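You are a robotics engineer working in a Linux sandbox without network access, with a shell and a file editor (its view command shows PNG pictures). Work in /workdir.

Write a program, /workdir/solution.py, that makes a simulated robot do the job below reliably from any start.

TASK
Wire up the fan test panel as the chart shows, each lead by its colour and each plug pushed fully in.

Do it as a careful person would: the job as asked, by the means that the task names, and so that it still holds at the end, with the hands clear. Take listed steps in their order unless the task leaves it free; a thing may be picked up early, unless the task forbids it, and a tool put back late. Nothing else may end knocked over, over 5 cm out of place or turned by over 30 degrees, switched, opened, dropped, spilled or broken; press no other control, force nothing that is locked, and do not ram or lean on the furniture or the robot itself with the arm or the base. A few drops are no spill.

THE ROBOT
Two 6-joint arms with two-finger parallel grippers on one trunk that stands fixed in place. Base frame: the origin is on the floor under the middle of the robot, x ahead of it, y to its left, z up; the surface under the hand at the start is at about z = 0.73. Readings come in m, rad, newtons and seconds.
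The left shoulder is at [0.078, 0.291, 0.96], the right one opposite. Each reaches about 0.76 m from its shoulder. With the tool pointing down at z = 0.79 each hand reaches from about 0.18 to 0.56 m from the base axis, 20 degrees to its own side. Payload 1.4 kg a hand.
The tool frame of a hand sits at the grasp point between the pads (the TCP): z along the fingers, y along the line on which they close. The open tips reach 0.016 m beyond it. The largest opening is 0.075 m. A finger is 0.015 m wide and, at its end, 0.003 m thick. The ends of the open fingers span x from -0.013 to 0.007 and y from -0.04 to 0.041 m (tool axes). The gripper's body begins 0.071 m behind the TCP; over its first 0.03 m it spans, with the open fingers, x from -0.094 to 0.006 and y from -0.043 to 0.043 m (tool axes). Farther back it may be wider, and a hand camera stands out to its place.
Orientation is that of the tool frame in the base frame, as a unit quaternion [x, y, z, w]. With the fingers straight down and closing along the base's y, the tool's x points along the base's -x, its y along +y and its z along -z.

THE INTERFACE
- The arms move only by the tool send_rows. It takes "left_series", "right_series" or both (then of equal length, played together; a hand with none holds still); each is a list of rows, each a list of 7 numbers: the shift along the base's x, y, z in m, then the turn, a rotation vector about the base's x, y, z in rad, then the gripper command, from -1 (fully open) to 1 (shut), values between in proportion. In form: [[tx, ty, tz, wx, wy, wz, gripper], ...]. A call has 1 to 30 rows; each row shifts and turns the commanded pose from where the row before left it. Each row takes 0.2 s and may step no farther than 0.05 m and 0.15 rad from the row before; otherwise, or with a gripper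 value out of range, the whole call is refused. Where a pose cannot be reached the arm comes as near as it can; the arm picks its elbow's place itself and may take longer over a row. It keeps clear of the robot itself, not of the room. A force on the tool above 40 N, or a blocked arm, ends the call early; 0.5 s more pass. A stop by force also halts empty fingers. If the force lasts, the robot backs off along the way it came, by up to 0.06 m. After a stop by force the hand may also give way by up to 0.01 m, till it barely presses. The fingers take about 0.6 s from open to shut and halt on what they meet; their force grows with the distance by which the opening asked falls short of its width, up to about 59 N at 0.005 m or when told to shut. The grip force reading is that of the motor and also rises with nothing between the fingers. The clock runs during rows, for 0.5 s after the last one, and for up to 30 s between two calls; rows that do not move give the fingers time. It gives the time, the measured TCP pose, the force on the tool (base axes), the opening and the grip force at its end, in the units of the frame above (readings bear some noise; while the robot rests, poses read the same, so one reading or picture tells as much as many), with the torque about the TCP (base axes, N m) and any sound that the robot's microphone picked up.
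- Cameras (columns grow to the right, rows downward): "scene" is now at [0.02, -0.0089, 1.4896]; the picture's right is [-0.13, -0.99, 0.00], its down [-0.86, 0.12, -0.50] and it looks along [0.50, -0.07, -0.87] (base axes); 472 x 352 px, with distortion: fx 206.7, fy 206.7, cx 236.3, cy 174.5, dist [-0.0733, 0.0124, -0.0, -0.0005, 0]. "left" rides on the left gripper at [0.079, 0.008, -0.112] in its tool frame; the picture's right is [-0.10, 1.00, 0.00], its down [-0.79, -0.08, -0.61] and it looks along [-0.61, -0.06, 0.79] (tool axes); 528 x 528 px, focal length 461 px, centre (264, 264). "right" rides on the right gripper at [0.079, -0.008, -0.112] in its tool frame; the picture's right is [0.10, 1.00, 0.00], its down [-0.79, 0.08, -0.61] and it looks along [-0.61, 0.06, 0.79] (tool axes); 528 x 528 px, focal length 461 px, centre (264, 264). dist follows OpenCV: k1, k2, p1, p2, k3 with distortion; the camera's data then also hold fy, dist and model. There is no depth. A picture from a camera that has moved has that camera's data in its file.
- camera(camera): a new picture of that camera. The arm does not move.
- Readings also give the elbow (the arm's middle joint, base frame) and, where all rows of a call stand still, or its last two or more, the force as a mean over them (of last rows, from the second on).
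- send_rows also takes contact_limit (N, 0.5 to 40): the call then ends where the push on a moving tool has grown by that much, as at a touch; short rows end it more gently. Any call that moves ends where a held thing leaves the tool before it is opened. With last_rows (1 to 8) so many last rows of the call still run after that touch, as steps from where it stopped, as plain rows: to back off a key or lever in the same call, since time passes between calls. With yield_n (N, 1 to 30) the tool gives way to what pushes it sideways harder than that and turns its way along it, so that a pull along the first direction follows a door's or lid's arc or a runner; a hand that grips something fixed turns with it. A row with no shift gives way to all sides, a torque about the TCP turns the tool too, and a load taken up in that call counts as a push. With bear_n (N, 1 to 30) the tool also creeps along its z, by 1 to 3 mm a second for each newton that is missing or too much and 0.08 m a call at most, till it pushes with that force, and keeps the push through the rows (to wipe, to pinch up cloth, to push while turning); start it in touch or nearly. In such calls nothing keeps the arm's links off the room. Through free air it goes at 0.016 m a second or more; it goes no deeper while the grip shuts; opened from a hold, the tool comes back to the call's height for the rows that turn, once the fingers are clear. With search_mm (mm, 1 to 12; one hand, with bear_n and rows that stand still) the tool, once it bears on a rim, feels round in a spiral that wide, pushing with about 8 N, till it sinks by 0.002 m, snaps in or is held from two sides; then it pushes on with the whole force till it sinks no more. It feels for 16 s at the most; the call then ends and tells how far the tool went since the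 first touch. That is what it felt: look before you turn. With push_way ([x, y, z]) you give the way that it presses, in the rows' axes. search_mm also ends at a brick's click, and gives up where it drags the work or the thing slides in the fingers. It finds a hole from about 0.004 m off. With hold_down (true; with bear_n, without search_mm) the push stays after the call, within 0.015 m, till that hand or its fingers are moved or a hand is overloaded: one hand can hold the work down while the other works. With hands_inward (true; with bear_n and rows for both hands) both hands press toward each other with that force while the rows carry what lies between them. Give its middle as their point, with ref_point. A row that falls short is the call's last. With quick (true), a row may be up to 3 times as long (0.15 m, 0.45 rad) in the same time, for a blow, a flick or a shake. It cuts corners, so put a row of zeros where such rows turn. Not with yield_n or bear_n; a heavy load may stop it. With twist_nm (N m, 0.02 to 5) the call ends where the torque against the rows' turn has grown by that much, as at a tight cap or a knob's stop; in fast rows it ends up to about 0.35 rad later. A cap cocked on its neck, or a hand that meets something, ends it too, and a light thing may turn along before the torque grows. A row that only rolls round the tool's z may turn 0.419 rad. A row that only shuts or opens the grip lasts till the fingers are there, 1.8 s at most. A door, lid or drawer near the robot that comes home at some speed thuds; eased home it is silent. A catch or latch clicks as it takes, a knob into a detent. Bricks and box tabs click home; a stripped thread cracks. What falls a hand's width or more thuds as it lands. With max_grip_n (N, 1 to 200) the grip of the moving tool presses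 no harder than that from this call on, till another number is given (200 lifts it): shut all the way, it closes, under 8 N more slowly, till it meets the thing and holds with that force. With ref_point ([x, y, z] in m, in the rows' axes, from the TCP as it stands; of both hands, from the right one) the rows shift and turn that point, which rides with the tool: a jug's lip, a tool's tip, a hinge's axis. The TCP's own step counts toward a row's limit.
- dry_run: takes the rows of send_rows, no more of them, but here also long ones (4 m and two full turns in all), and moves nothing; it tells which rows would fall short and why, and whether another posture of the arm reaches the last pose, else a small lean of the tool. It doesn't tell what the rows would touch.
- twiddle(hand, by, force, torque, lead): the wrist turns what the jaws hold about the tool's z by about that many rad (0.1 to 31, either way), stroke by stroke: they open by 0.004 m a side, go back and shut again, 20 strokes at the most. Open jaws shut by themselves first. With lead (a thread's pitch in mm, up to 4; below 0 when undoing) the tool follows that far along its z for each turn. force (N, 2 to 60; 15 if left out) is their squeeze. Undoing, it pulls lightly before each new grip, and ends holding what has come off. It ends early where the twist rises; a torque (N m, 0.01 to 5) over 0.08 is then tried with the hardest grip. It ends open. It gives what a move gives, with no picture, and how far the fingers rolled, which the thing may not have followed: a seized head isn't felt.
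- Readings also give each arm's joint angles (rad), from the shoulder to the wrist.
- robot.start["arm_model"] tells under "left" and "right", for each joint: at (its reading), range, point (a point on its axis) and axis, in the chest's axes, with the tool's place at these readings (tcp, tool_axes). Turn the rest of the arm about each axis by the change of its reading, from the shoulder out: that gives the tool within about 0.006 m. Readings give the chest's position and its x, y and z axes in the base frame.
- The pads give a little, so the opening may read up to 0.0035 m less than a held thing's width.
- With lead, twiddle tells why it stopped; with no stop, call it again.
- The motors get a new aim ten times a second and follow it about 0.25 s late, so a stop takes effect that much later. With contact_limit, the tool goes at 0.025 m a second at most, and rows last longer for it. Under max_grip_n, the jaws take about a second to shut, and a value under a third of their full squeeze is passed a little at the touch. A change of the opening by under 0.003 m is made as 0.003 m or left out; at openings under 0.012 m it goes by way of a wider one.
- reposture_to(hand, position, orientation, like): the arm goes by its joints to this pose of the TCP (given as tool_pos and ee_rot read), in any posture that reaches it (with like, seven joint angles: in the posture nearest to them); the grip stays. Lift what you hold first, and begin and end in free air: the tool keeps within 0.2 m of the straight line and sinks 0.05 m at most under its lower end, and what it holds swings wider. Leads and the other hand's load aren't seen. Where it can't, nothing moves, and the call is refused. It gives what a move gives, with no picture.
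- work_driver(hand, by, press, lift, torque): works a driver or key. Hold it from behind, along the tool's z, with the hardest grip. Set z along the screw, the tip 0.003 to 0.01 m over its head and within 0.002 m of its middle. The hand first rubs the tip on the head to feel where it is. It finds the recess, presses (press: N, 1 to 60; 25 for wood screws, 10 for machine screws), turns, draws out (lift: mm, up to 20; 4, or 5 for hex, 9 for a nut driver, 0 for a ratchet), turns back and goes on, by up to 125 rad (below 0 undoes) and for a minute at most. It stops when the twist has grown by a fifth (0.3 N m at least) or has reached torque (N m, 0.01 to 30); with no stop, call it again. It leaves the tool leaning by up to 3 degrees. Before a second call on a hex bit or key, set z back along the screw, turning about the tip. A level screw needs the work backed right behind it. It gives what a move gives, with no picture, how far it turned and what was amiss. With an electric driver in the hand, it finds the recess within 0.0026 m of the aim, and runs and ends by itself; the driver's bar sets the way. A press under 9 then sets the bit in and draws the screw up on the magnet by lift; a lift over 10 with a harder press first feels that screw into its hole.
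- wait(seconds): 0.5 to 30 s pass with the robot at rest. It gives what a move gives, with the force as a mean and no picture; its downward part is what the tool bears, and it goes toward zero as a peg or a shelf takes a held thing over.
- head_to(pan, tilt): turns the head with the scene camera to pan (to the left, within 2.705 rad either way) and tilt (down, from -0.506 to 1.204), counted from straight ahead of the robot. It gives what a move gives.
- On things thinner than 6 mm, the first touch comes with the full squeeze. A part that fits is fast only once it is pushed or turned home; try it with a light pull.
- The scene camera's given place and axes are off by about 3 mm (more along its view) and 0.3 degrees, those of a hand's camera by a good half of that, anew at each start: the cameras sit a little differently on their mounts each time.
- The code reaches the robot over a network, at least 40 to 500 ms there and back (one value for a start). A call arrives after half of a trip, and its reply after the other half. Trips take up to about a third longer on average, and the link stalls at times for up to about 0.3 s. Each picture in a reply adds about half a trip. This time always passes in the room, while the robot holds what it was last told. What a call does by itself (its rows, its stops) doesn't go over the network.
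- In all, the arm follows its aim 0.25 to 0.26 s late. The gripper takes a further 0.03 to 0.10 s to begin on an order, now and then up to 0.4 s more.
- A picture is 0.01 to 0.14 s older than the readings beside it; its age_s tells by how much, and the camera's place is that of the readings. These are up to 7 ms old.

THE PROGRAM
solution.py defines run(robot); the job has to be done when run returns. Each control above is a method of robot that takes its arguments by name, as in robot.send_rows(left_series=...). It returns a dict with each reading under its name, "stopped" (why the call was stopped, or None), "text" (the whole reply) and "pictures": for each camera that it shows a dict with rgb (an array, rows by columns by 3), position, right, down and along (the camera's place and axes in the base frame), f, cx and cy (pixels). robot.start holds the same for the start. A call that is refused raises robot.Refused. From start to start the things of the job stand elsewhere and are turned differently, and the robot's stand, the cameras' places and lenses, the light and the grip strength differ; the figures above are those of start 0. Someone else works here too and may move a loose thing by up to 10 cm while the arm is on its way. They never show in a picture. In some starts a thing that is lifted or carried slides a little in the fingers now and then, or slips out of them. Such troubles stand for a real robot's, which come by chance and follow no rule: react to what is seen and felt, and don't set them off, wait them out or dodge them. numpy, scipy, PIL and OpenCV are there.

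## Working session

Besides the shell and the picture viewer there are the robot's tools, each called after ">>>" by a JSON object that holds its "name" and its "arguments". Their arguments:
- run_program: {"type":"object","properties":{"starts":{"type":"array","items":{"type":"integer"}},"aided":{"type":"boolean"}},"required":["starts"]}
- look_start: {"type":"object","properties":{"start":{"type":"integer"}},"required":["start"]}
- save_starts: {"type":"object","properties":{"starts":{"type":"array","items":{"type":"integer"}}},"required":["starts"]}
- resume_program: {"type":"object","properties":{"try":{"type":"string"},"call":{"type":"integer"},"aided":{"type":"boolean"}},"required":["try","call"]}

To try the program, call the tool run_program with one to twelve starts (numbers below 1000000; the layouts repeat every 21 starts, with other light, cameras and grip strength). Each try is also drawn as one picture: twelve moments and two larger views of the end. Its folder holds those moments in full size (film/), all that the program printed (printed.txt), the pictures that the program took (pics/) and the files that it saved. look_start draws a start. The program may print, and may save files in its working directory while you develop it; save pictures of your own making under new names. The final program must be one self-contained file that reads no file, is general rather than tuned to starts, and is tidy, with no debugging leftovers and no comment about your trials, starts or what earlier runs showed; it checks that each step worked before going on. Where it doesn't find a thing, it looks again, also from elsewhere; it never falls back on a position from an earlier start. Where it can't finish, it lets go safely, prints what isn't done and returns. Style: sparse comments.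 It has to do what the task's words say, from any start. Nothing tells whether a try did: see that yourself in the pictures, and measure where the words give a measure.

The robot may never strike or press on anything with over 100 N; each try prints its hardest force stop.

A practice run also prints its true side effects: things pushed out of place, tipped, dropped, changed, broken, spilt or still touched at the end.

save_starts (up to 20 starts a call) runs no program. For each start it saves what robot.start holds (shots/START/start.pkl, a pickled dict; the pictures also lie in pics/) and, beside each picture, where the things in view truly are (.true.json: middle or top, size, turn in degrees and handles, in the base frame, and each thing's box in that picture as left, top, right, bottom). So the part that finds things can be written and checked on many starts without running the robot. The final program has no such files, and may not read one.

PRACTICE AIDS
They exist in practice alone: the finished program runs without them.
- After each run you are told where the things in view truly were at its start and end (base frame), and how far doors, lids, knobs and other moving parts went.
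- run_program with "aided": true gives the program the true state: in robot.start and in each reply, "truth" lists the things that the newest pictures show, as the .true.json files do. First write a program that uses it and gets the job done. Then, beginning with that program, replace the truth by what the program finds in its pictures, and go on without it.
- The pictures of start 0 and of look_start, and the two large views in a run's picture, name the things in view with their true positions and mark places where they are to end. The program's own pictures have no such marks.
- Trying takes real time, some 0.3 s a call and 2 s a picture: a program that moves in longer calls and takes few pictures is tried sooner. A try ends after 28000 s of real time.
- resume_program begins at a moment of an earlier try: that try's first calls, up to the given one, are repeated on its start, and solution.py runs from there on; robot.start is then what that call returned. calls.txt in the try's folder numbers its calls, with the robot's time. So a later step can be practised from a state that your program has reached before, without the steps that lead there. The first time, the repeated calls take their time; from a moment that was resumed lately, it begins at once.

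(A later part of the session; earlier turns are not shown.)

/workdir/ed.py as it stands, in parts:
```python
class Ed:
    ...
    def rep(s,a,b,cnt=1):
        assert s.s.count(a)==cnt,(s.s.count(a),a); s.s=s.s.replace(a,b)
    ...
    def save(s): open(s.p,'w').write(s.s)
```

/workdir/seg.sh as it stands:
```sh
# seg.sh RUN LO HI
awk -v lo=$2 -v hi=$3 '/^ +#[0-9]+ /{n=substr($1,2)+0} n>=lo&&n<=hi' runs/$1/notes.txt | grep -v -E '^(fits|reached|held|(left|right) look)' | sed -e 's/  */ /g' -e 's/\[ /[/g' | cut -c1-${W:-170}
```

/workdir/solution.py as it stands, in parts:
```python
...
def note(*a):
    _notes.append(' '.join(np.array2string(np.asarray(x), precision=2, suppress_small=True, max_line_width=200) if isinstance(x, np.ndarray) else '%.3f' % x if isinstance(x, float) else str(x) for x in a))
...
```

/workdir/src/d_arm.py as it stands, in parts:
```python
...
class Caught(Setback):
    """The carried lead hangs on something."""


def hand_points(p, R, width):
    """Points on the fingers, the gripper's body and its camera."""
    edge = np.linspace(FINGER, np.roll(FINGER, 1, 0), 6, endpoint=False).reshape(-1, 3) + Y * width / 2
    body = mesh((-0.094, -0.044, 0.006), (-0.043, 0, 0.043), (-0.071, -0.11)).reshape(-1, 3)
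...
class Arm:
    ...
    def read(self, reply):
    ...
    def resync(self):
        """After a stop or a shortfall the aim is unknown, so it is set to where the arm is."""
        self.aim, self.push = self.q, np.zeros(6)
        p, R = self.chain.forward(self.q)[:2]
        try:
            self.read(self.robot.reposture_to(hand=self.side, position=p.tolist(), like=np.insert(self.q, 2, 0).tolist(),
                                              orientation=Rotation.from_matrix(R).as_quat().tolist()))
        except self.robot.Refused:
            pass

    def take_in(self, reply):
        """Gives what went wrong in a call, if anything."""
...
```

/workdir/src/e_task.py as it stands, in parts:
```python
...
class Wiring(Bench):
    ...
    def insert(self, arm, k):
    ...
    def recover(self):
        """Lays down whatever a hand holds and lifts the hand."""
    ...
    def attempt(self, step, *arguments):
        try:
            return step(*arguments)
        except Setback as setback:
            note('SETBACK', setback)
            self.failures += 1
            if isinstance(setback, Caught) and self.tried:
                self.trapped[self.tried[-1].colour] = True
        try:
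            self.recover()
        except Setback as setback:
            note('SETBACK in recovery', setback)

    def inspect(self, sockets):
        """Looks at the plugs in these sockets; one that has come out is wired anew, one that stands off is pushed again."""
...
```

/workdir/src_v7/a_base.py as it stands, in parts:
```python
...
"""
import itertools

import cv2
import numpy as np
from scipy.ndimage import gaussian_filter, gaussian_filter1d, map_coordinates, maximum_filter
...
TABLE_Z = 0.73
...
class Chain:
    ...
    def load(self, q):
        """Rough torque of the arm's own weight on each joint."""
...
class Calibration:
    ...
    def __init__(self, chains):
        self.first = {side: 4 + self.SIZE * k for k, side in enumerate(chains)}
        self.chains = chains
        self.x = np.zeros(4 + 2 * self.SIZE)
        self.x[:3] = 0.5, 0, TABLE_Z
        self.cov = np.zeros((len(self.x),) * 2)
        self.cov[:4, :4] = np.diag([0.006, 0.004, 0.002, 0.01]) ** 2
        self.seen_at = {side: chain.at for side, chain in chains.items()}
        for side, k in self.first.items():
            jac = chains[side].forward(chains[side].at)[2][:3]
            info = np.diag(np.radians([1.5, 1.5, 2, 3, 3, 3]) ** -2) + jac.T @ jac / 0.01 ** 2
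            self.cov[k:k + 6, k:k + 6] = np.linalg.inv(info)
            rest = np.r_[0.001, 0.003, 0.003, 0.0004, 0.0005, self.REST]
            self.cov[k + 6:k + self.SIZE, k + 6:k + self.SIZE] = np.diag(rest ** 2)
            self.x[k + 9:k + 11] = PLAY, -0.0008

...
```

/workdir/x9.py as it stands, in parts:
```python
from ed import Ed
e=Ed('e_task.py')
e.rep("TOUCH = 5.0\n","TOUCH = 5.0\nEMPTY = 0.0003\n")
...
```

```bash
cd /workdir && W=220 sh seg.sh 030_start47 96 108; grep -l "TROUBLE" runs/0{25,29,30}_*/notes.txt | while read f; do echo $f; grep TROUBLE $f | cut -c1-200; done
```

```text
 #96 send_rows t=155.8 
 left at [-252.28 110.71 163.09] lag [-5.04 -13.18 0.23 5.9 6.46 -4.47] F [4.9 1.3 -0.4] w 74.800 
 #97 camera t=None 
found red [-189.99 112.71 5.84 -23.74 1. ]
PLAN red [-176.27 106.67 5.61] -23.735 IN try 0 cover 0.467
HOLD left 0.593 0.000 None
 #98 send_rows t=159.6 
 left at [-208.52 118.63 40.39] lag [-5.79 13.76 2.41 -8.36 -7.6 -13.09] F [-0.5 0.5 3. ] w 25.800 
 #99 camera t=None 
hover 1.000 [1.01 0.51 0.89] -0.676 tilt -0.000
 #100 send_rows t=162.1 stopped in row 4 (left hand): the force on the tool passed its limit at 40 N (the readings are from after the stop); the commanded pose is now the measured one
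TROUBLE stopped in row 4 (left hand): the force on the tool passed its limit at 40 N (the readings are from after the stop); the commanded pose is now the measured one []
 #101 reposture_to t=162.9 
 left at [-206.33 120.14 18.41] lag [1.2 -0.09 0.15 0.06 0.45 -0.11] F [-0.5 0.4 0.1] w 25.800 
SETBACK stopped in row 4 (left hand): the force on the tool passed its limit at 40 N (the readings are from after the stop); the commanded pose is now the measured one
 #102 send_rows t=164.2 
 left at [-206.15 120.47 18.42] lag [-0.06 -0.04 0.28 0.13 -1.98 0. ] F [-0.1 -0.3 -0.1] w 23.000 
 #103 send_rows t=165.9 
 left at [-226.44 119.22 95.23] lag [-0.45 -11.61 -6.53 4.16 1.75 4.1 ] F [0.3 0.8 -2.9] w 23.000 
 #104 send_rows t=168.0 
 left at [-251.51 142.07 163.72] lag [-8.93 9.69 -12.52 7.61 3.23 4.46] F [-5.8 0.3 -0.9] w 75.000 
 #105 camera t=None 
found red [-190.41 113.34 6.06 -24.04 0.98]
PLAN red [-176.71 107.23 5.88] -24.041 IN by cord try 1 cover 0.533
HOLD left 0.230 0.000 0.067
 #106 send_rows t=177.5 
 left at [-187.33 160.74 164.79] lag [-2.03 18.34 -18.2 9.32 -1.08 -8.58] F [-5.7 -1.2 -1.4] w 75.000 
 #107 camera t=None 
 #108 send_rows t=179.8 
 left at [-243.84 137.61 42.55] lag [-2.17 13.26 -1.79 3.75 -6.75 -10.96] F [-0.4 0.2 3.2] w 16.000 
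runs/025_start24/notes.txt
TROUBLE stopped in row 9 (left hand): the arm was blocked; the commanded pose is now the measured one []
runs/025_start25/notes.txt
TROUBLE stopped in row 7 (right hand): the force on the tool passed its limit at 40 N (the readings are from after the stop); the commanded pose is now the measured one []
runs/025_start27/notes.txt
TROUBLE stopped in row 3 (right hand): the force on the tool passed its limit at 44 N (the readings are from after the stop); the commanded pose is now the measured one []
runs/025_start41/notes.txt
TROUBLE stopped in row 8 (left hand): the force on the tool passed its limit at 40 N (the readings are from after the stop); the commanded pose is now the measured one []
TROUBLE stopped in row 8 (left hand): the force on the tool passed its limit at 40 N (the readings are from after the stop); the commanded pose is now the measured one []
runs/025_start49/notes.txt
TROUBLE stopped in row 7 (left hand): the force on the tool passed its limit at 40 N (the readings are from after the stop); the commanded pose is now the measured one []
TROUBLE stopped in row 7 (left hand): the force on the tool passed its limit at 40 N (the readings are from after the stop); the commanded pose is now the measured one []
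TROUBLE stopped in row 16 (left hand): the arm was blocked; the commanded pose is now the measured one []
TROUBLE stopped in row 8 (left hand): the force on the tool passed its limit at 40 N (the readings are from after the stop); the commanded pose is now the measured one []
TROUBLE stopped in row 9 (left hand): the force on the tool passed its limit at 40 N (the readings are from after the stop); the commanded pose is now the measured one []
TROUBLE stopped in row 1 (left hand): the force on the tool passed its limit at 40 N (the readings are from after the stop); the commanded pose is now the measured one []
runs/025_start50/notes.txt
TROUBLE stopped in row 7 (right hand): the force on the tool passed its limit at 40 N (the readings are from after the stop); the commanded pose is now the measured one []
TROUBLE stopped in row 7 (right hand): the force on the tool passed its limit at 40 N (the readings are from after the stop); the commanded pose is now the measured one []
runs/025_start61/notes.txt
TROUBLE stopped in row 3 (right hand): the held thing left the tool; the commanded pose is now the measured one []
runs/029_start42/notes.txt
TROUBLE stopped in row 7 (left hand): the force on the tool passed its limit at 40 N (the readings are from after the stop); the commanded pose is now the measured one []
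runs/029_start43/notes.txt
TROUBLE stopped in row 3 (right hand): the held thing left the tool; the commanded pose is now the measured one []
TROUBLE stopped in row 7 (left hand): the force on the tool passed its limit at 40 N (the readings are from after the stop); the commanded pose is now the measured one []
runs/029_start44/notes.txt
TROUBLE stopped in row 8 (right hand): the force on the tool passed its limit at 40 N (the readings are from after the stop); the commanded pose is now the measured one []
TROUBLE stopped in row 15 (right hand): the arm was blocked; the commanded pose is now the measured one []
TROUBLE stopped in row 7 (left hand): the force on the tool passed its limit at 40 N (the readings are from after the stop); the commanded pose is now the measured one []
TROUBLE stopped in row 7 (left hand): the force on the tool passed its limit at 40 N (the readings are from after the stop); the commanded pose is now the measured one []
TROUBLE stopped in row 7 (left hand): the force on the tool passed its limit at 40 N (the readings are from after the stop); the commanded pose is now the measured one []
TROUBLE stopped in row 8 (right hand): the force on the tool passed its limit at 40 N (the readings are from after the stop); the commanded pose is now the measured one []
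TROUBLE stopped in row 13 (right hand): the arm was blocked; the commanded pose is now the measured one []
TROUBLE stopped in row 9 (right hand): the force on the tool passed its limit at 40 N (the readings are from after the stop); the commanded pose is now the measured one []
TROUBLE stopped in row 9 (right hand): the force on the tool passed its limit at 40 N (the readings are from after the stop); the commanded pose is now the measured one []
runs/029_start53/notes.txt
TROUBLE stopped in row 7 (left hand): the force on the tool passed its limit at 40 N (the readings are from after the stop); the commanded pose is now the measured one []
runs/029_start54/notes.txt
TROUBLE stopped in row 7 (right hand): the force on the tool passed its limit at 40 N (the readings are from after the stop); the commanded pose is now the measured one []
TROUBLE stopped in row 5 (left hand): the held thing left the tool; the commanded pose is now the measured one []
TROUBLE stopped in row 8 (right hand): the force on the tool passed its limit at 40 N (the readings are from after the stop); the commanded pose is now the measured one []
TROUBLE stopped in row 8 (right hand): the force on the tool passed its limit at 40 N (the readings are from after the stop); the commanded pose is now the measured one []
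runs/029_start55/notes.txt
TROUBLE stopped in row 7 (left hand): the force on the tool passed its limit at 40 N (the readings are from after the stop); the commanded pose is now the measured one []
TROUBLE stopped in row 7 (left hand): the force on the tool passed its limit at 40 N (the readings are from after the stop); the commanded pose is now the measured one []
TROUBLE stopped in row 8 (left hand): the force on the tool passed its limit at 40 N (the readings are from after the stop); the commanded pose is now the measured one []
TROUBLE stopped in row 7 (left hand): the force on the tool passed its limit at 40 N (the readings are from after the stop); the commanded pose is now the measured one []
TROUBLE stopped in row 7 (right hand): the force on the tool passed its limit at 40 N (the readings are from after the stop); the commanded pose is now the measured one []
runs/029_start56/notes.txt
TROUBLE stopped in row 8 (left hand): the force on the tool passed its limit at 40 N (the readings are from after the stop); the commanded pose is now the measured one []
TROUBLE stopped in row 7 (left hand): the force on the tool passed its limit at 40 N (the readings are from after the stop); the commanded pose is now the measured one []
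TROUBLE stopped in row 8 (left hand): the force on the tool passed its limit at 40 N (the readings are from after the stop); the commanded pose is now the measured one []
TROUBLE stopped in row 8 (left hand): the force on the tool passed its limit at 40 N (the readings are from after the stop); the commanded pose is now the measured one []
TROUBLE stopped in row 8 (left hand): the force on the tool passed its limit at 40 N (the readings are from after the stop); the commanded pose is now the measured one []
TROUBLE stopped in row 9 (left hand): the arm was blocked; the commanded pose is now the measured one []
runs/029_start59/notes.txt
TROUBLE stopped in row 5 (right hand): the held thing left the tool; the commanded pose is now the measured one []
runs/029_start70/notes.txt
TROUBLE stopped in row 2 (left hand): the arm was blocked; the commanded pose is now the measured one []
TROUBLE stopped in row 7 (left hand): the force on the tool passed its limit at 40 N (the readings are from after the stop); the commanded pose is now the measured one []
TROUBLE stopped in row 8 (left hand): the force on the tool passed its limit at 40 N (the readings are from after the stop); the commanded pose is now the measured one []
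TROUBLE stopped in row 7 (left hand): the force on the tool passed its limit at 40 N (the readings are from after the stop); the commanded pose is now the measured one []
TROUBLE stopped in row 7 (left hand): the force on the tool passed its limit at 40 N (the readings are from after the stop); the commanded pose is now the measured one []
TROUBLE stopped in row 8 (left hand): the force on the tool passed its limit at 40 N (the readings are from after the stop); the commanded pose is now the measured one []
TROUBLE stopped in row 7 (left hand): the force on the tool passed its limit at 40 N (the readings are from after the stop); the commanded pose is now the measured one []
TROUBLE stopped in row 17 (left hand): the arm was blocked; the commanded pose is now the measured one []
TROUBLE stopped in row 8 (left hand): the force on the tool passed its limit at 40 N (the readings are from after the stop); the commanded pose is now the measured one []
TROUBLE stopped in row 8 (left hand): the force on the tool passed its limit at 40 N (the readings are from after the stop); the commanded pose is now the measured one []
TROUBLE stopped in row 7 (left hand): the force on the tool passed its limit at 40 N (the readings are from after the stop); the commanded pose is now the measured one []
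TROUBLE stopped in row 6 (left hand): the force on the tool passed its limit at 40 N (the readings are from after the stop); the commanded pose is now the measured one []
TROUBLE stopped in row 8 (left hand): the force on the tool passed its limit at 40 N (the readings are from after the stop); the commanded pose is now the measured one []
runs/030_start112/notes.txt
TROUBLE stopped in row 7 (left hand): the force on the tool passed its limit at 40 N (the readings are from after the stop); the commanded pose is now the measured one []
TROUBLE stopped in row 17 (left hand): the arm was blocked; the commanded pose is now the measured one []
TROUBLE stopped in row 8 (left hand): the force on the tool passed its limit at 40 N (the readings are from after the stop); the commanded pose is now the measured one []
TROUBLE stopped in row 8 (left hand): the force on the tool passed its limit at 40 N (the readings are from after the stop); the commanded pose is now the measured one []
runs/030_start133/notes.txt
TROUBLE stopped in row 7 (left hand): the held thing left the tool; the commanded pose is now the measured one []
runs/030_start45/notes.txt
TROUBLE stopped in row 7 (left hand): the force on the tool passed its limit at 40 N (the readings are from after the stop); the commanded pose is now the measured one []
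TROUBLE stopped in row 7 (left hand): the force on the tool passed its limit at 40 N (the readings are from after the stop); the commanded pose is now the measured one []
TROUBLE stopped in row 7 (left hand): the force on the tool passed its limit at 40 N (the readings are from after the stop); the commanded pose is now the measured one []
runs/030_start46/notes.txt
TROUBLE stopped in row 7 (left hand): the force on the tool passed its limit at 40 N (the readings are from after the stop); the commanded pose is now the measured one []
TROUBLE stopped in row 6 (right hand): the force on the tool passed its limit at 40 N (the readings are from after the stop); the commanded pose is now the measured one []
TROUBLE stopped in row 7 (right hand): the force on the tool passed its limit at 40 N (the readings are from after the stop); the commanded pose is now the measured one []
runs/030_start47/notes.txt
TROUBLE stopped in row 4 (left hand): the force on the tool passed its limit at 40 N (the readings are from after the stop); the commanded pose is now the measured one []
runs/030_start71/notes.txt
TROUBLE stopped in row 7 (right hand): the force on the tool passed its limit at 40 N (the readings are from after the stop); the commanded pose is now the measured one []
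TROUBLE stopped in row 7 (right hand): the force on the tool passed its limit at 40 N (the readings are from after the stop); the commanded pose is now the measured one []
TROUBLE stopped in row 7 (right hand): the force on the tool passed its limit at 40 N (the readings are from after the stop); the commanded pose is now the measured one []
runs/030_start75/notes.txt
TROUBLE stopped in row 8 (right hand): the force on the tool passed its limit at 40 N (the readings are from after the stop); the commanded pose is now the measured one []
TROUBLE stopped in row 8 (right hand): the force on the tool passed its limit at 40 N (the readings are from after the stop); the commanded pose is now the measured one []
TROUBLE stopped in row 7 (left hand): the force on the tool passed its limit at 40 N (the readings are from after the stop); the commanded pose is now the measured one []
TROUBLE stopped in row 8 (left hand): the force on the tool passed its limit at 40 N (the readings are from after the stop); the commanded pose is now the measured one []
runs/030_start85/notes.txt
TROUBLE stopped in row 6 (left hand): the force on the tool passed its limit at 40 N (the readings are from after the stop); the commanded pose is now the measured one []
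TROUBLE stopped in row 8 (left hand): the force on the tool passed its limit at 40 N (the readings are from after the stop); the commanded pose is now the measured one []
TROUBLE stopped in row 7 (right hand): the force on the tool passed its limit at 40 N (the readings are from after the stop); the commanded pose is now the measured one []
TROUBLE stopped in row 8 (right hand): the force on the tool passed its limit at 40 N (the readings are from after the stop); the commanded pose is now the measured one []
```

```bash
cd /workdir && cat harness.py | head -80; grep -m2 "panel" runs/030_start47/notes.txt; python3 - <<'E'
import pickle,numpy as np
L=pickle.load(open('runs/030_start47/log.pkl','rb'))
print(type(L),len(L))
for i in (97,98,99,100,101):
    e=L[i]
    print(i, type(e), [k for k in (e if isinstance(e,dict) else range(len(e)))][:20])
E
```

```text
import pickle as _pickle, traceback as _tb
_notes, _run, _CAP = [], run, 1100
def note(*a):
    _notes.append(' '.join(np.array2string(np.asarray(x), precision=2, suppress_small=True, max_line_width=200) if isinstance(x, np.ndarray) else '%.3f' % x if isinstance(x, float) else str(x) for x in a))
_shown, _count = [], [0]
def show(view, *plugs, tag=''):
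    _shown.append(dict(n=_count[0], id=view.id, p=view.p, R=view.R, tool=view.tool, width=getattr(view, 'width', None), reg=view.registered, tag=tag,
                       plugs=[(p.colour, p.shoulder, p.way, p.score) for p in plugs if p is not None]))
_init, _mask = View.__init__, View.mask_fingers
def _tagged(self, picture, *a):
    _init(self, picture, *a); self.id = picture.get('id')
def _masked(self, width):
    _mask(self, width); self.width = width
View.__init__, View.mask_fingers = _tagged, _masked
class _Recorder:
    def __init__(s, robot): s.robot, s.start, s.Refused, s.log = robot, robot.start, robot.Refused, []
    def __getattr__(s, name):
        def call(**k):
            if len(s.log) >= _CAP: raise RuntimeError('cap')
            try: r = getattr(s.robot, name)(**k)
            except s.Refused as e:
                s.log.append((name, k, str(e))); note('#%d %s REFUSED %s' % (len(s.log), name, e)); raise
            _count[0] = len(s.log) + 1
            for c, p in r.get('pictures', {}).items(): p['id'] = (_count[0], c)
            s.log.append((name, k, {**r, 'pictures': {c: {a: b for a, b in p.items() if a != 'rgb'} for c, p in r.get('pictures', {}).items()}}))
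            note('   #%d %s t=%s %s' % (len(s.log), name, r.get('time'), r.get('stopped') or ''))
            return r
        return call
def run(robot):
    rec = _Recorder(robot)
    try: _run(rec)
    except Exception: print(_tb.format_exc()); note(_tb.format_exc())
    _pickle.dump((robot.start, rec.log), open('log.pkl', 'wb'))
    _pickle.dump(_shown, open('shown.pkl', 'wb'))
    open('notes.txt', 'w').write('\n'.join(_notes) + '\n')
panel 0.2690254 [556. 152. 730.] 0.000
<class 'tuple'> 2Traceback (most recent call last):
  File "<stdin>", line 5, in <module>
IndexError: tuple index out of range
```

```bash
cd /workdir && python3 - <<'E'
import pickle,numpy as np
from scipy.spatial.transform import Rotation as Ro
S,L=pickle.load(open('runs/030_start47/log.pkl','rb'))
np.set_printoptions(precision=4,suppress=True,linewidth=200)
for i in (97,99,100):
    n,k,r=L[i]
    print(i+1,n)
    if 'left_series' in k: print(np.array(k['left_series']))
    print(r['text'][:900])
    p=np.array(r['left_tool_pos']);R=Ro.from_quat(r['left_ee_rot']).as_matrix()
    print('cam back',p+R@[0.1,0,-0.12])
E
```

```text
98 send_rows
[[ 0.0078  0.0017 -0.0132 -0.0188 -0.0967 -0.0675  0.3067]
 [ 0.0078  0.0017 -0.0132 -0.0188 -0.0967 -0.0675  0.3067]
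 [ 0.0078  0.0017 -0.0132 -0.0188 -0.0967 -0.0675  0.3067]
 [ 0.0078  0.0017 -0.0132 -0.0188 -0.0967 -0.0675  0.3067]
 [ 0.0078  0.0017 -0.0132 -0.0188 -0.0967 -0.0675  0.3067]
 [ 0.0078  0.0017 -0.0132 -0.0188 -0.0967 -0.0675  0.3067]
 [-0.0027 -0.0012 -0.0237  0.0009  0.0132 -0.0019  0.3067]
 [-0.0027 -0.0012 -0.0237  0.0009  0.0132 -0.0019  0.3067]
 [ 0.      0.      0.      0.      0.      0.      0.3067]]
time: 159.6
left_tool_pos: [0.3416, 0.2687, 0.7715]
left_ee_rot: [0.17, 0.941, -0.057, 0.286]
left_force: [-0.5, 0.5, 3.0]
left_ft_torque: [0.04, 0.08, 0.06]
left_gripper_width: 0.0258
left_finger_force: 0.0
left_joint angles: [0.044, 0.195, 0.0, 2.697, -0.318, 1.389, -0.258]
left_elbow: [0.1309, 0.2971, 1.219]
right_tool_pos: [0.2674, -0.4696, 1.0251]
right_ee_rot: [0.004, 0.991, -0.009, 0.136]
right_force: [-0.3, 1.7, -0.9]
right_ft_torque: [-0.07, -0.01, -0.01]
right_gripper_width: 0.024
right_finger_force: 0.1
right_joint angles: [-0.682, -0.077, 0.0, 1.703, 1.29, 1.415, -0.658]
right_elbow: [0.0602, -0.3001, 1.223]
left joints allow a turn about the tool's z of: [1.92, -2.443]
chest position: [0.0001, -0.0, 0.9601]
chest axes: [[1.0, 0.0, 0.0], [0.0, 1.0, 0.0], [0.0, 0.0, 1.0]]
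head pan, tilt: [0.0, 0.901]
cam back [0.2015 0.322  0.8153]
100 send_rows
[[ 0.0007  0.0017 -0.006  -0.0037 -0.0085 -0.0025  0.3067]
 [ 0.0007  0.0017 -0.006  -0.0037 -0.0085 -0.0025  0.3067]
 [-0.0002 -0.0013 -0.0061  0.0006  0.0001 -0.0024  0.3067]
 [-0.0002 -0.0013 -0.0061  0.0006  0.0001 -0.0024  0.3067]]
time: 162.1
left_tool_pos: [0.3439, 0.2703, 0.7499]
left_ee_rot: [0.173, 0.938, -0.059, 0.296]
left_force: [-0.2, 0.3, 0.8]
left_ft_torque: [0.06, -0.01, 0.02]
left_gripper_width: 0.0258
left_finger_force: 0.1
left_joint angles: [0.033, 0.321, 0.0, 2.717, -0.482, 1.375, -0.274]
left_elbow: [0.163, 0.2972, 1.2111]
right_tool_pos: [0.2675, -0.4696, 1.0252]
right_ee_rot: [0.003, 0.991, -0.01, 0.135]
right_force: [0.8, 0.4, -0.9]
right_ft_torque: [0.02, -0.01, 0.01]
right_gripper_width: 0.024
right_finger_force: 0.1
right_joint angles: [-0.681, -0.077, 0.0, 1.703, 1.29, 1.417, -0.658]
right_elbow: [0.0602, -0.3001, 1.223]
left joints allow a turn about the tool's z of: [1.745, -2.443]
chest position: [-0.0, -0.0, 0.9601]
chest axes: [[1.0, 0.0, 0.0001], [0.0, 1.0, 0.0], [-0.0001, 0.0, 1.0]]
head pan, tilt: [0.0, 0.901]
stops so far: 1, the hardest at 40 N
stopped in row 4 (left hand): the fo
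cam back [0.2033 0.3248 0.7905]
101 reposture_to
time: 162.9
left_tool_pos: [0.344, 0.2705, 0.7499]
left_ee_rot: [0.173, 0.938, -0.059, 0.296]
left_force: [-0.5, 0.4, 0.1]
left_ft_torque: [0.01, 0.0, 0.0]
left_gripper_width: 0.0258
left_finger_force: 0.0
left_joint angles: [0.031, 0.321, 0.0, 2.717, -0.482, 1.375, -0.274]
left_elbow: [0.163, 0.2972, 1.2111]
right_tool_pos: [0.2675, -0.4696, 1.0251]
right_ee_rot: [0.003, 0.991, -0.009, 0.135]
right_force: [1.5, 0.7, 0.1]
right_ft_torque: [-0.03, 0.02, 0.0]
right_gripper_width: 0.024
right_finger_force: 0.1
right_joint angles: [-0.681, -0.077, 0.0, 1.703, 1.29, 1.417, -0.658]
right_elbow: [0.0602, -0.3001, 1.223]
chest position: [0.0001, -0.0, 0.9601]
chest axes: [[1.0, 0.0, 0.0001], [0.0, 1.0, 0.0], [-0.0001, 0.0, 1.0]]
head pan, tilt: [0.0, 0.901]
stops so far: 1, the hardest at 40 N
cam back [0.2034 0.325  0.7905]
```

```bash
cd /workdir && rm -rf src_v8 && cp -r src src_v8 && cat ed.py && python3 - <<'E'
from ed import Ed
e=Ed('a_base.py')
e.rep("import itertools\n\nimport cv2","import itertools\nfrom contextlib import suppress\n\nimport cv2")
e.rep("        self.x[:3] = 0.5, 0, TABLE_Z\n","")
e.save()
e=Ed('d_arm.py')
e.rep('''    """The carried lead hangs on something."""
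''','''    """The carried lead hangs on something."""


# A picture that defeats the fitting is a setback like any other.
SETBACKS = Setback, ValueError, IndexError, cv2.error
''')
e.rep('''        try:
            self.read(self.robot.reposture_to(hand=self.side, position=p.tolist(), like=np.insert(self.q, 2, 0).tolist(),
                                              orientation=Rotation.from_matrix(R).as_quat().tolist()))
        except self.robot.Refused:
            pass
''','''        with suppress(self.robot.Refused):
            self.read(self.robot.reposture_to(hand=self.side, position=p.tolist(), like=np.insert(self.q, 2, 0).tolist(),
                                              orientation=Rotation.from_matrix(R).as_quat().tolist()))
''')
e.save()
e=Ed('e_task.py')
e.rep('''        try:
            return step(*arguments)
        except Setback as setback:
            note('SETBACK', setback)
''','''        """Runs a step; after a setback the hands let go safely."""
        try:
            return step(*arguments)
        except SETBACKS as setback:
            note('SETBACK', setback if isinstance(setback, Setback) else 'FAULT ' + _tb.format_exc())
''')
e.rep('''        try:
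            self.recover()
        except Setback as setback:
            note('SETBACK in recovery', setback)
''','''        with suppress(*SETBACKS):
            self.recover()
''')
e.rep('''    except Setback as setback:
        print('Stopped:', setback)''','''    except (*SETBACKS, robot.Refused) as setback:
        print('Stopped:', setback)''')
e.save()
E
python3 build.py final && python3 undefined.py; awk 'length>125{print FILENAME":"FNR": "length}' solution.py | wc -l;  awk 'length>120' solution.py | wc -l; python3 -m pyflakes solution.py 2>&1 | head; awk 'length>120{print FNR": "$0}' solution.py
```

```text
class Ed:
    def __init__(s,p): s.p='/workdir/src/'+p; s.s=open(s.p).read()
    def rep(s,a,b,cnt=1):
        assert s.s.count(a)==cnt,(s.s.count(a),a); s.s=s.s.replace(a,b)
    def block(s,start,end,new):
        i=s.s.index(start); j=s.s.index(end,i); s.s=s.s[:i]+new+s.s[j:]
    def save(s): open(s.p,'w').write(s.s)
1941 lines
undefined set()
unknown attrs set()
unused {'__init__', 'run'}
22
40
python3.13: No module named pyflakes
394:         due = [((own - SOCKET_Y[a]) / scale + discs[i] - ys[11] + 1j * (SOCKET_Z - zs[11])) * 1000 for own in (SOCKET_Y, sides)]
395:         missing, lines = (map_coordinates(image, [at.imag, at.real], order=0) for image, at in zip((blank, uprights), due))
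396:         score = near.sum() - (~near & (abs(mapped.imag) < 0.004)).sum() - missing.sum() + lines.mean(1).sum() - offset / 0.08
765:         return np.where(hidden, 0.25, sharp * (1 - trust + trust * ramp(look_up(own, -3) - look_up(own, 3), 0, 0.6))), hidden
784:         slope = np.linalg.norm(gaussian_filter1d(view.at(line, view.rgb if plug.colour in HUES else logs), 1.6, axis=1, order=1), axis=2)
808:     body = plug.middle + mesh(np.linspace(-0.011, 0.011, 9), np.linspace(-0.0048, 0.0048, 5), 0)[..., :2] @ [plug.way, across]
840:         spread = [0.003 if view.registered else 0.005, 0.004, 0.0015 if height else 0.0007, 0.1, 0.04 if tilt or height else 0.02]
875:     around = view.project(p + R @ (FINGER[4] + FINGER[5]) / 2) + mesh(np.arange(-28, 29), np.arange(-28, 29), 0)[..., :2]
882:     cost = gaussian_filter((1 - own) * np.where(view.free > 0, 0.8 - 0.65 * colours(view).foreign(plug.colour), 0.055), 2.0)
911:         if (view.at(core, colours(view).of[plug.colour]).max(1) > 0.4).all() and (view.at(sides, lead, 1) > 0.5).mean() < 0.05:
1038:             self.read(self.robot.reposture_to(hand=self.side, position=p.tolist(), like=np.insert(self.q, 2, 0).tolist(),
1096:             ends = [(p + [-back, inward * np.sign(shoulder[1] - p[1]), up], R) if up else (p, R) for p, R in (start, goal)]
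1108:             path = [pose for a, b in zip([start] + poses, poses) for pose in between(a, b, 2 + int(norm(a[0] - b[0]) / 0.02))]
1109:             if all(clearance(pose, width, boxes) > least for pose in path) and self.reaches(*poses, *path[2::3], margin=0.0):
1235:             return [self.pose(plug, self.hanging * t + 0.005, -0.01 - 0.6 * self.length * t) for t in (1, 0.5, 0)] + [self.pose(plug, 0.005)]
1253:     return [socket(k) + np.array([[-length, -half, -half], [0, half, half]]) for length, half in ((BARREL, RADIUS), (0.05, 0.0035))]
1353:         """Rough places of the loose plugs from a head picture; the table's rim and the robot's shadows count for less."""
1368:             self.together([arm.rows((np.array([x, y * arm.sign + middle / 2, z]), attitude(0, np.radians(pitch))), grip=GAP * (count == 0))
1448:                 fit = fit_plug(view, Plug(self.chart[k], socket(k) - 0.002 * X, X), [0.004, 0.0004, 0.0004, 0.02, 0.02], False)
1463:         return self.apart(wired, colour) > 0.33 and any(own.min() - 0.03 < plug.middle[1] < own.max() + 0.03 for plug in self.places[colour][:2])
1471:         """The leads in the order in which they get least in each other's way. Black and white are hard to see in a heap."""
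1476:                 hindrance(self.sockets(first), plug) + 0.2 * (min(way) < plug.middle[1] < max(way)) for plug in self.places[later][:2]))
1479:         return min(itertools.permutations(COLOURS), key=lambda order: sum(map(costs.get, itertools.combinations(order, 2))))
1491:         """Which plug goes first, and where: one that is easy to take, and so that the other is neither crossed nor dragged."""
1498:                 total += 0.6 * (side * (SOCKET_Y[k] - SOCKET_Y[m]) < 0) + 0.35 * (side * (SOCKET_Y[k] - other.middle[1]) < 0)
1533:         return [spot for spot in spots if all(self.inserting_hold(Plug(spot.colour, spot.shoulder + [dx, dy, 0], heading(yaw)), k)
1548:             patch = view.project(spot.points(mesh(np.arange(-0.05, 0.02, 0.002), np.arange(-0.028, 0.029, 0.002), -0.003)))
1576:             for skew, (length, straight) in itertools.product((0.0, 0.5, -0.5, np.pi), stretches[first:] + stretches[:first]):
1592:         hold = direct or next((hold for hold in holds if hold.fits(plug, self.boxes) and self.spots(plug, hold, [k])), None)
1621:         back = next((back for back in (0.025, 0.012) if arm.reaches(hold.pose(plug, 0, back), hold.pose(plug, hold.hanging, back))), 0)
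1633:         profile = gaussian_filter1d(view.at(view.project(patch), colours(view).of[plug.colour] * view.free).mean(0)[:, 0], 3)
1641:         back = next((back for back in (0.06, 0.04, 0.02) if arm.reaches(hold.pose(plug, 0.01, back), hold.pose(plug, hold.hanging, back))), 0)
1685:             poses = (p + R @ [0.008, 0, -0.02] * [back, back, 1], R), (np.r_[p[:2] + [-0.02 * back, aside], max(p[2], 0.05) + 0.045], R)
1703:         base, rest = (arm.lead(*plug_pose(arm.held, socket(k) + X * x), arm.q)[0] for x in (depth + FLEX * force, depth))
1704:         rows = [row for n, share in enumerate(shares) for row in arm.loaded(base, force, sway * np.sin(n * np.pi / 3), -share * force)]
1774:         return next((arm for arm in self.nearest_arms(socket(k)) if self.can_insert(arm, k)), self.nearest_arms(socket(k))[0])
1808:         """Pushes a plug that sticks once more. If that is no help, a cord may be caught behind it, so it is laid down anew."""
1828:         start = next((plug.middle[1] for plug in self.places[colour] if abs(plug.middle[1] - SOCKET_Y[k]) < 0.2), SOCKET_Y[k])
1843:             plug, k = next(((plug, self.laid[1]) for plug in plugs if norm(plug.middle - self.laid[0]) < 0.05), (plug, k))
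1903:         """Looks at the plugs in these sockets; one that has come out is wired anew, one that stands off is pushed again."""
```

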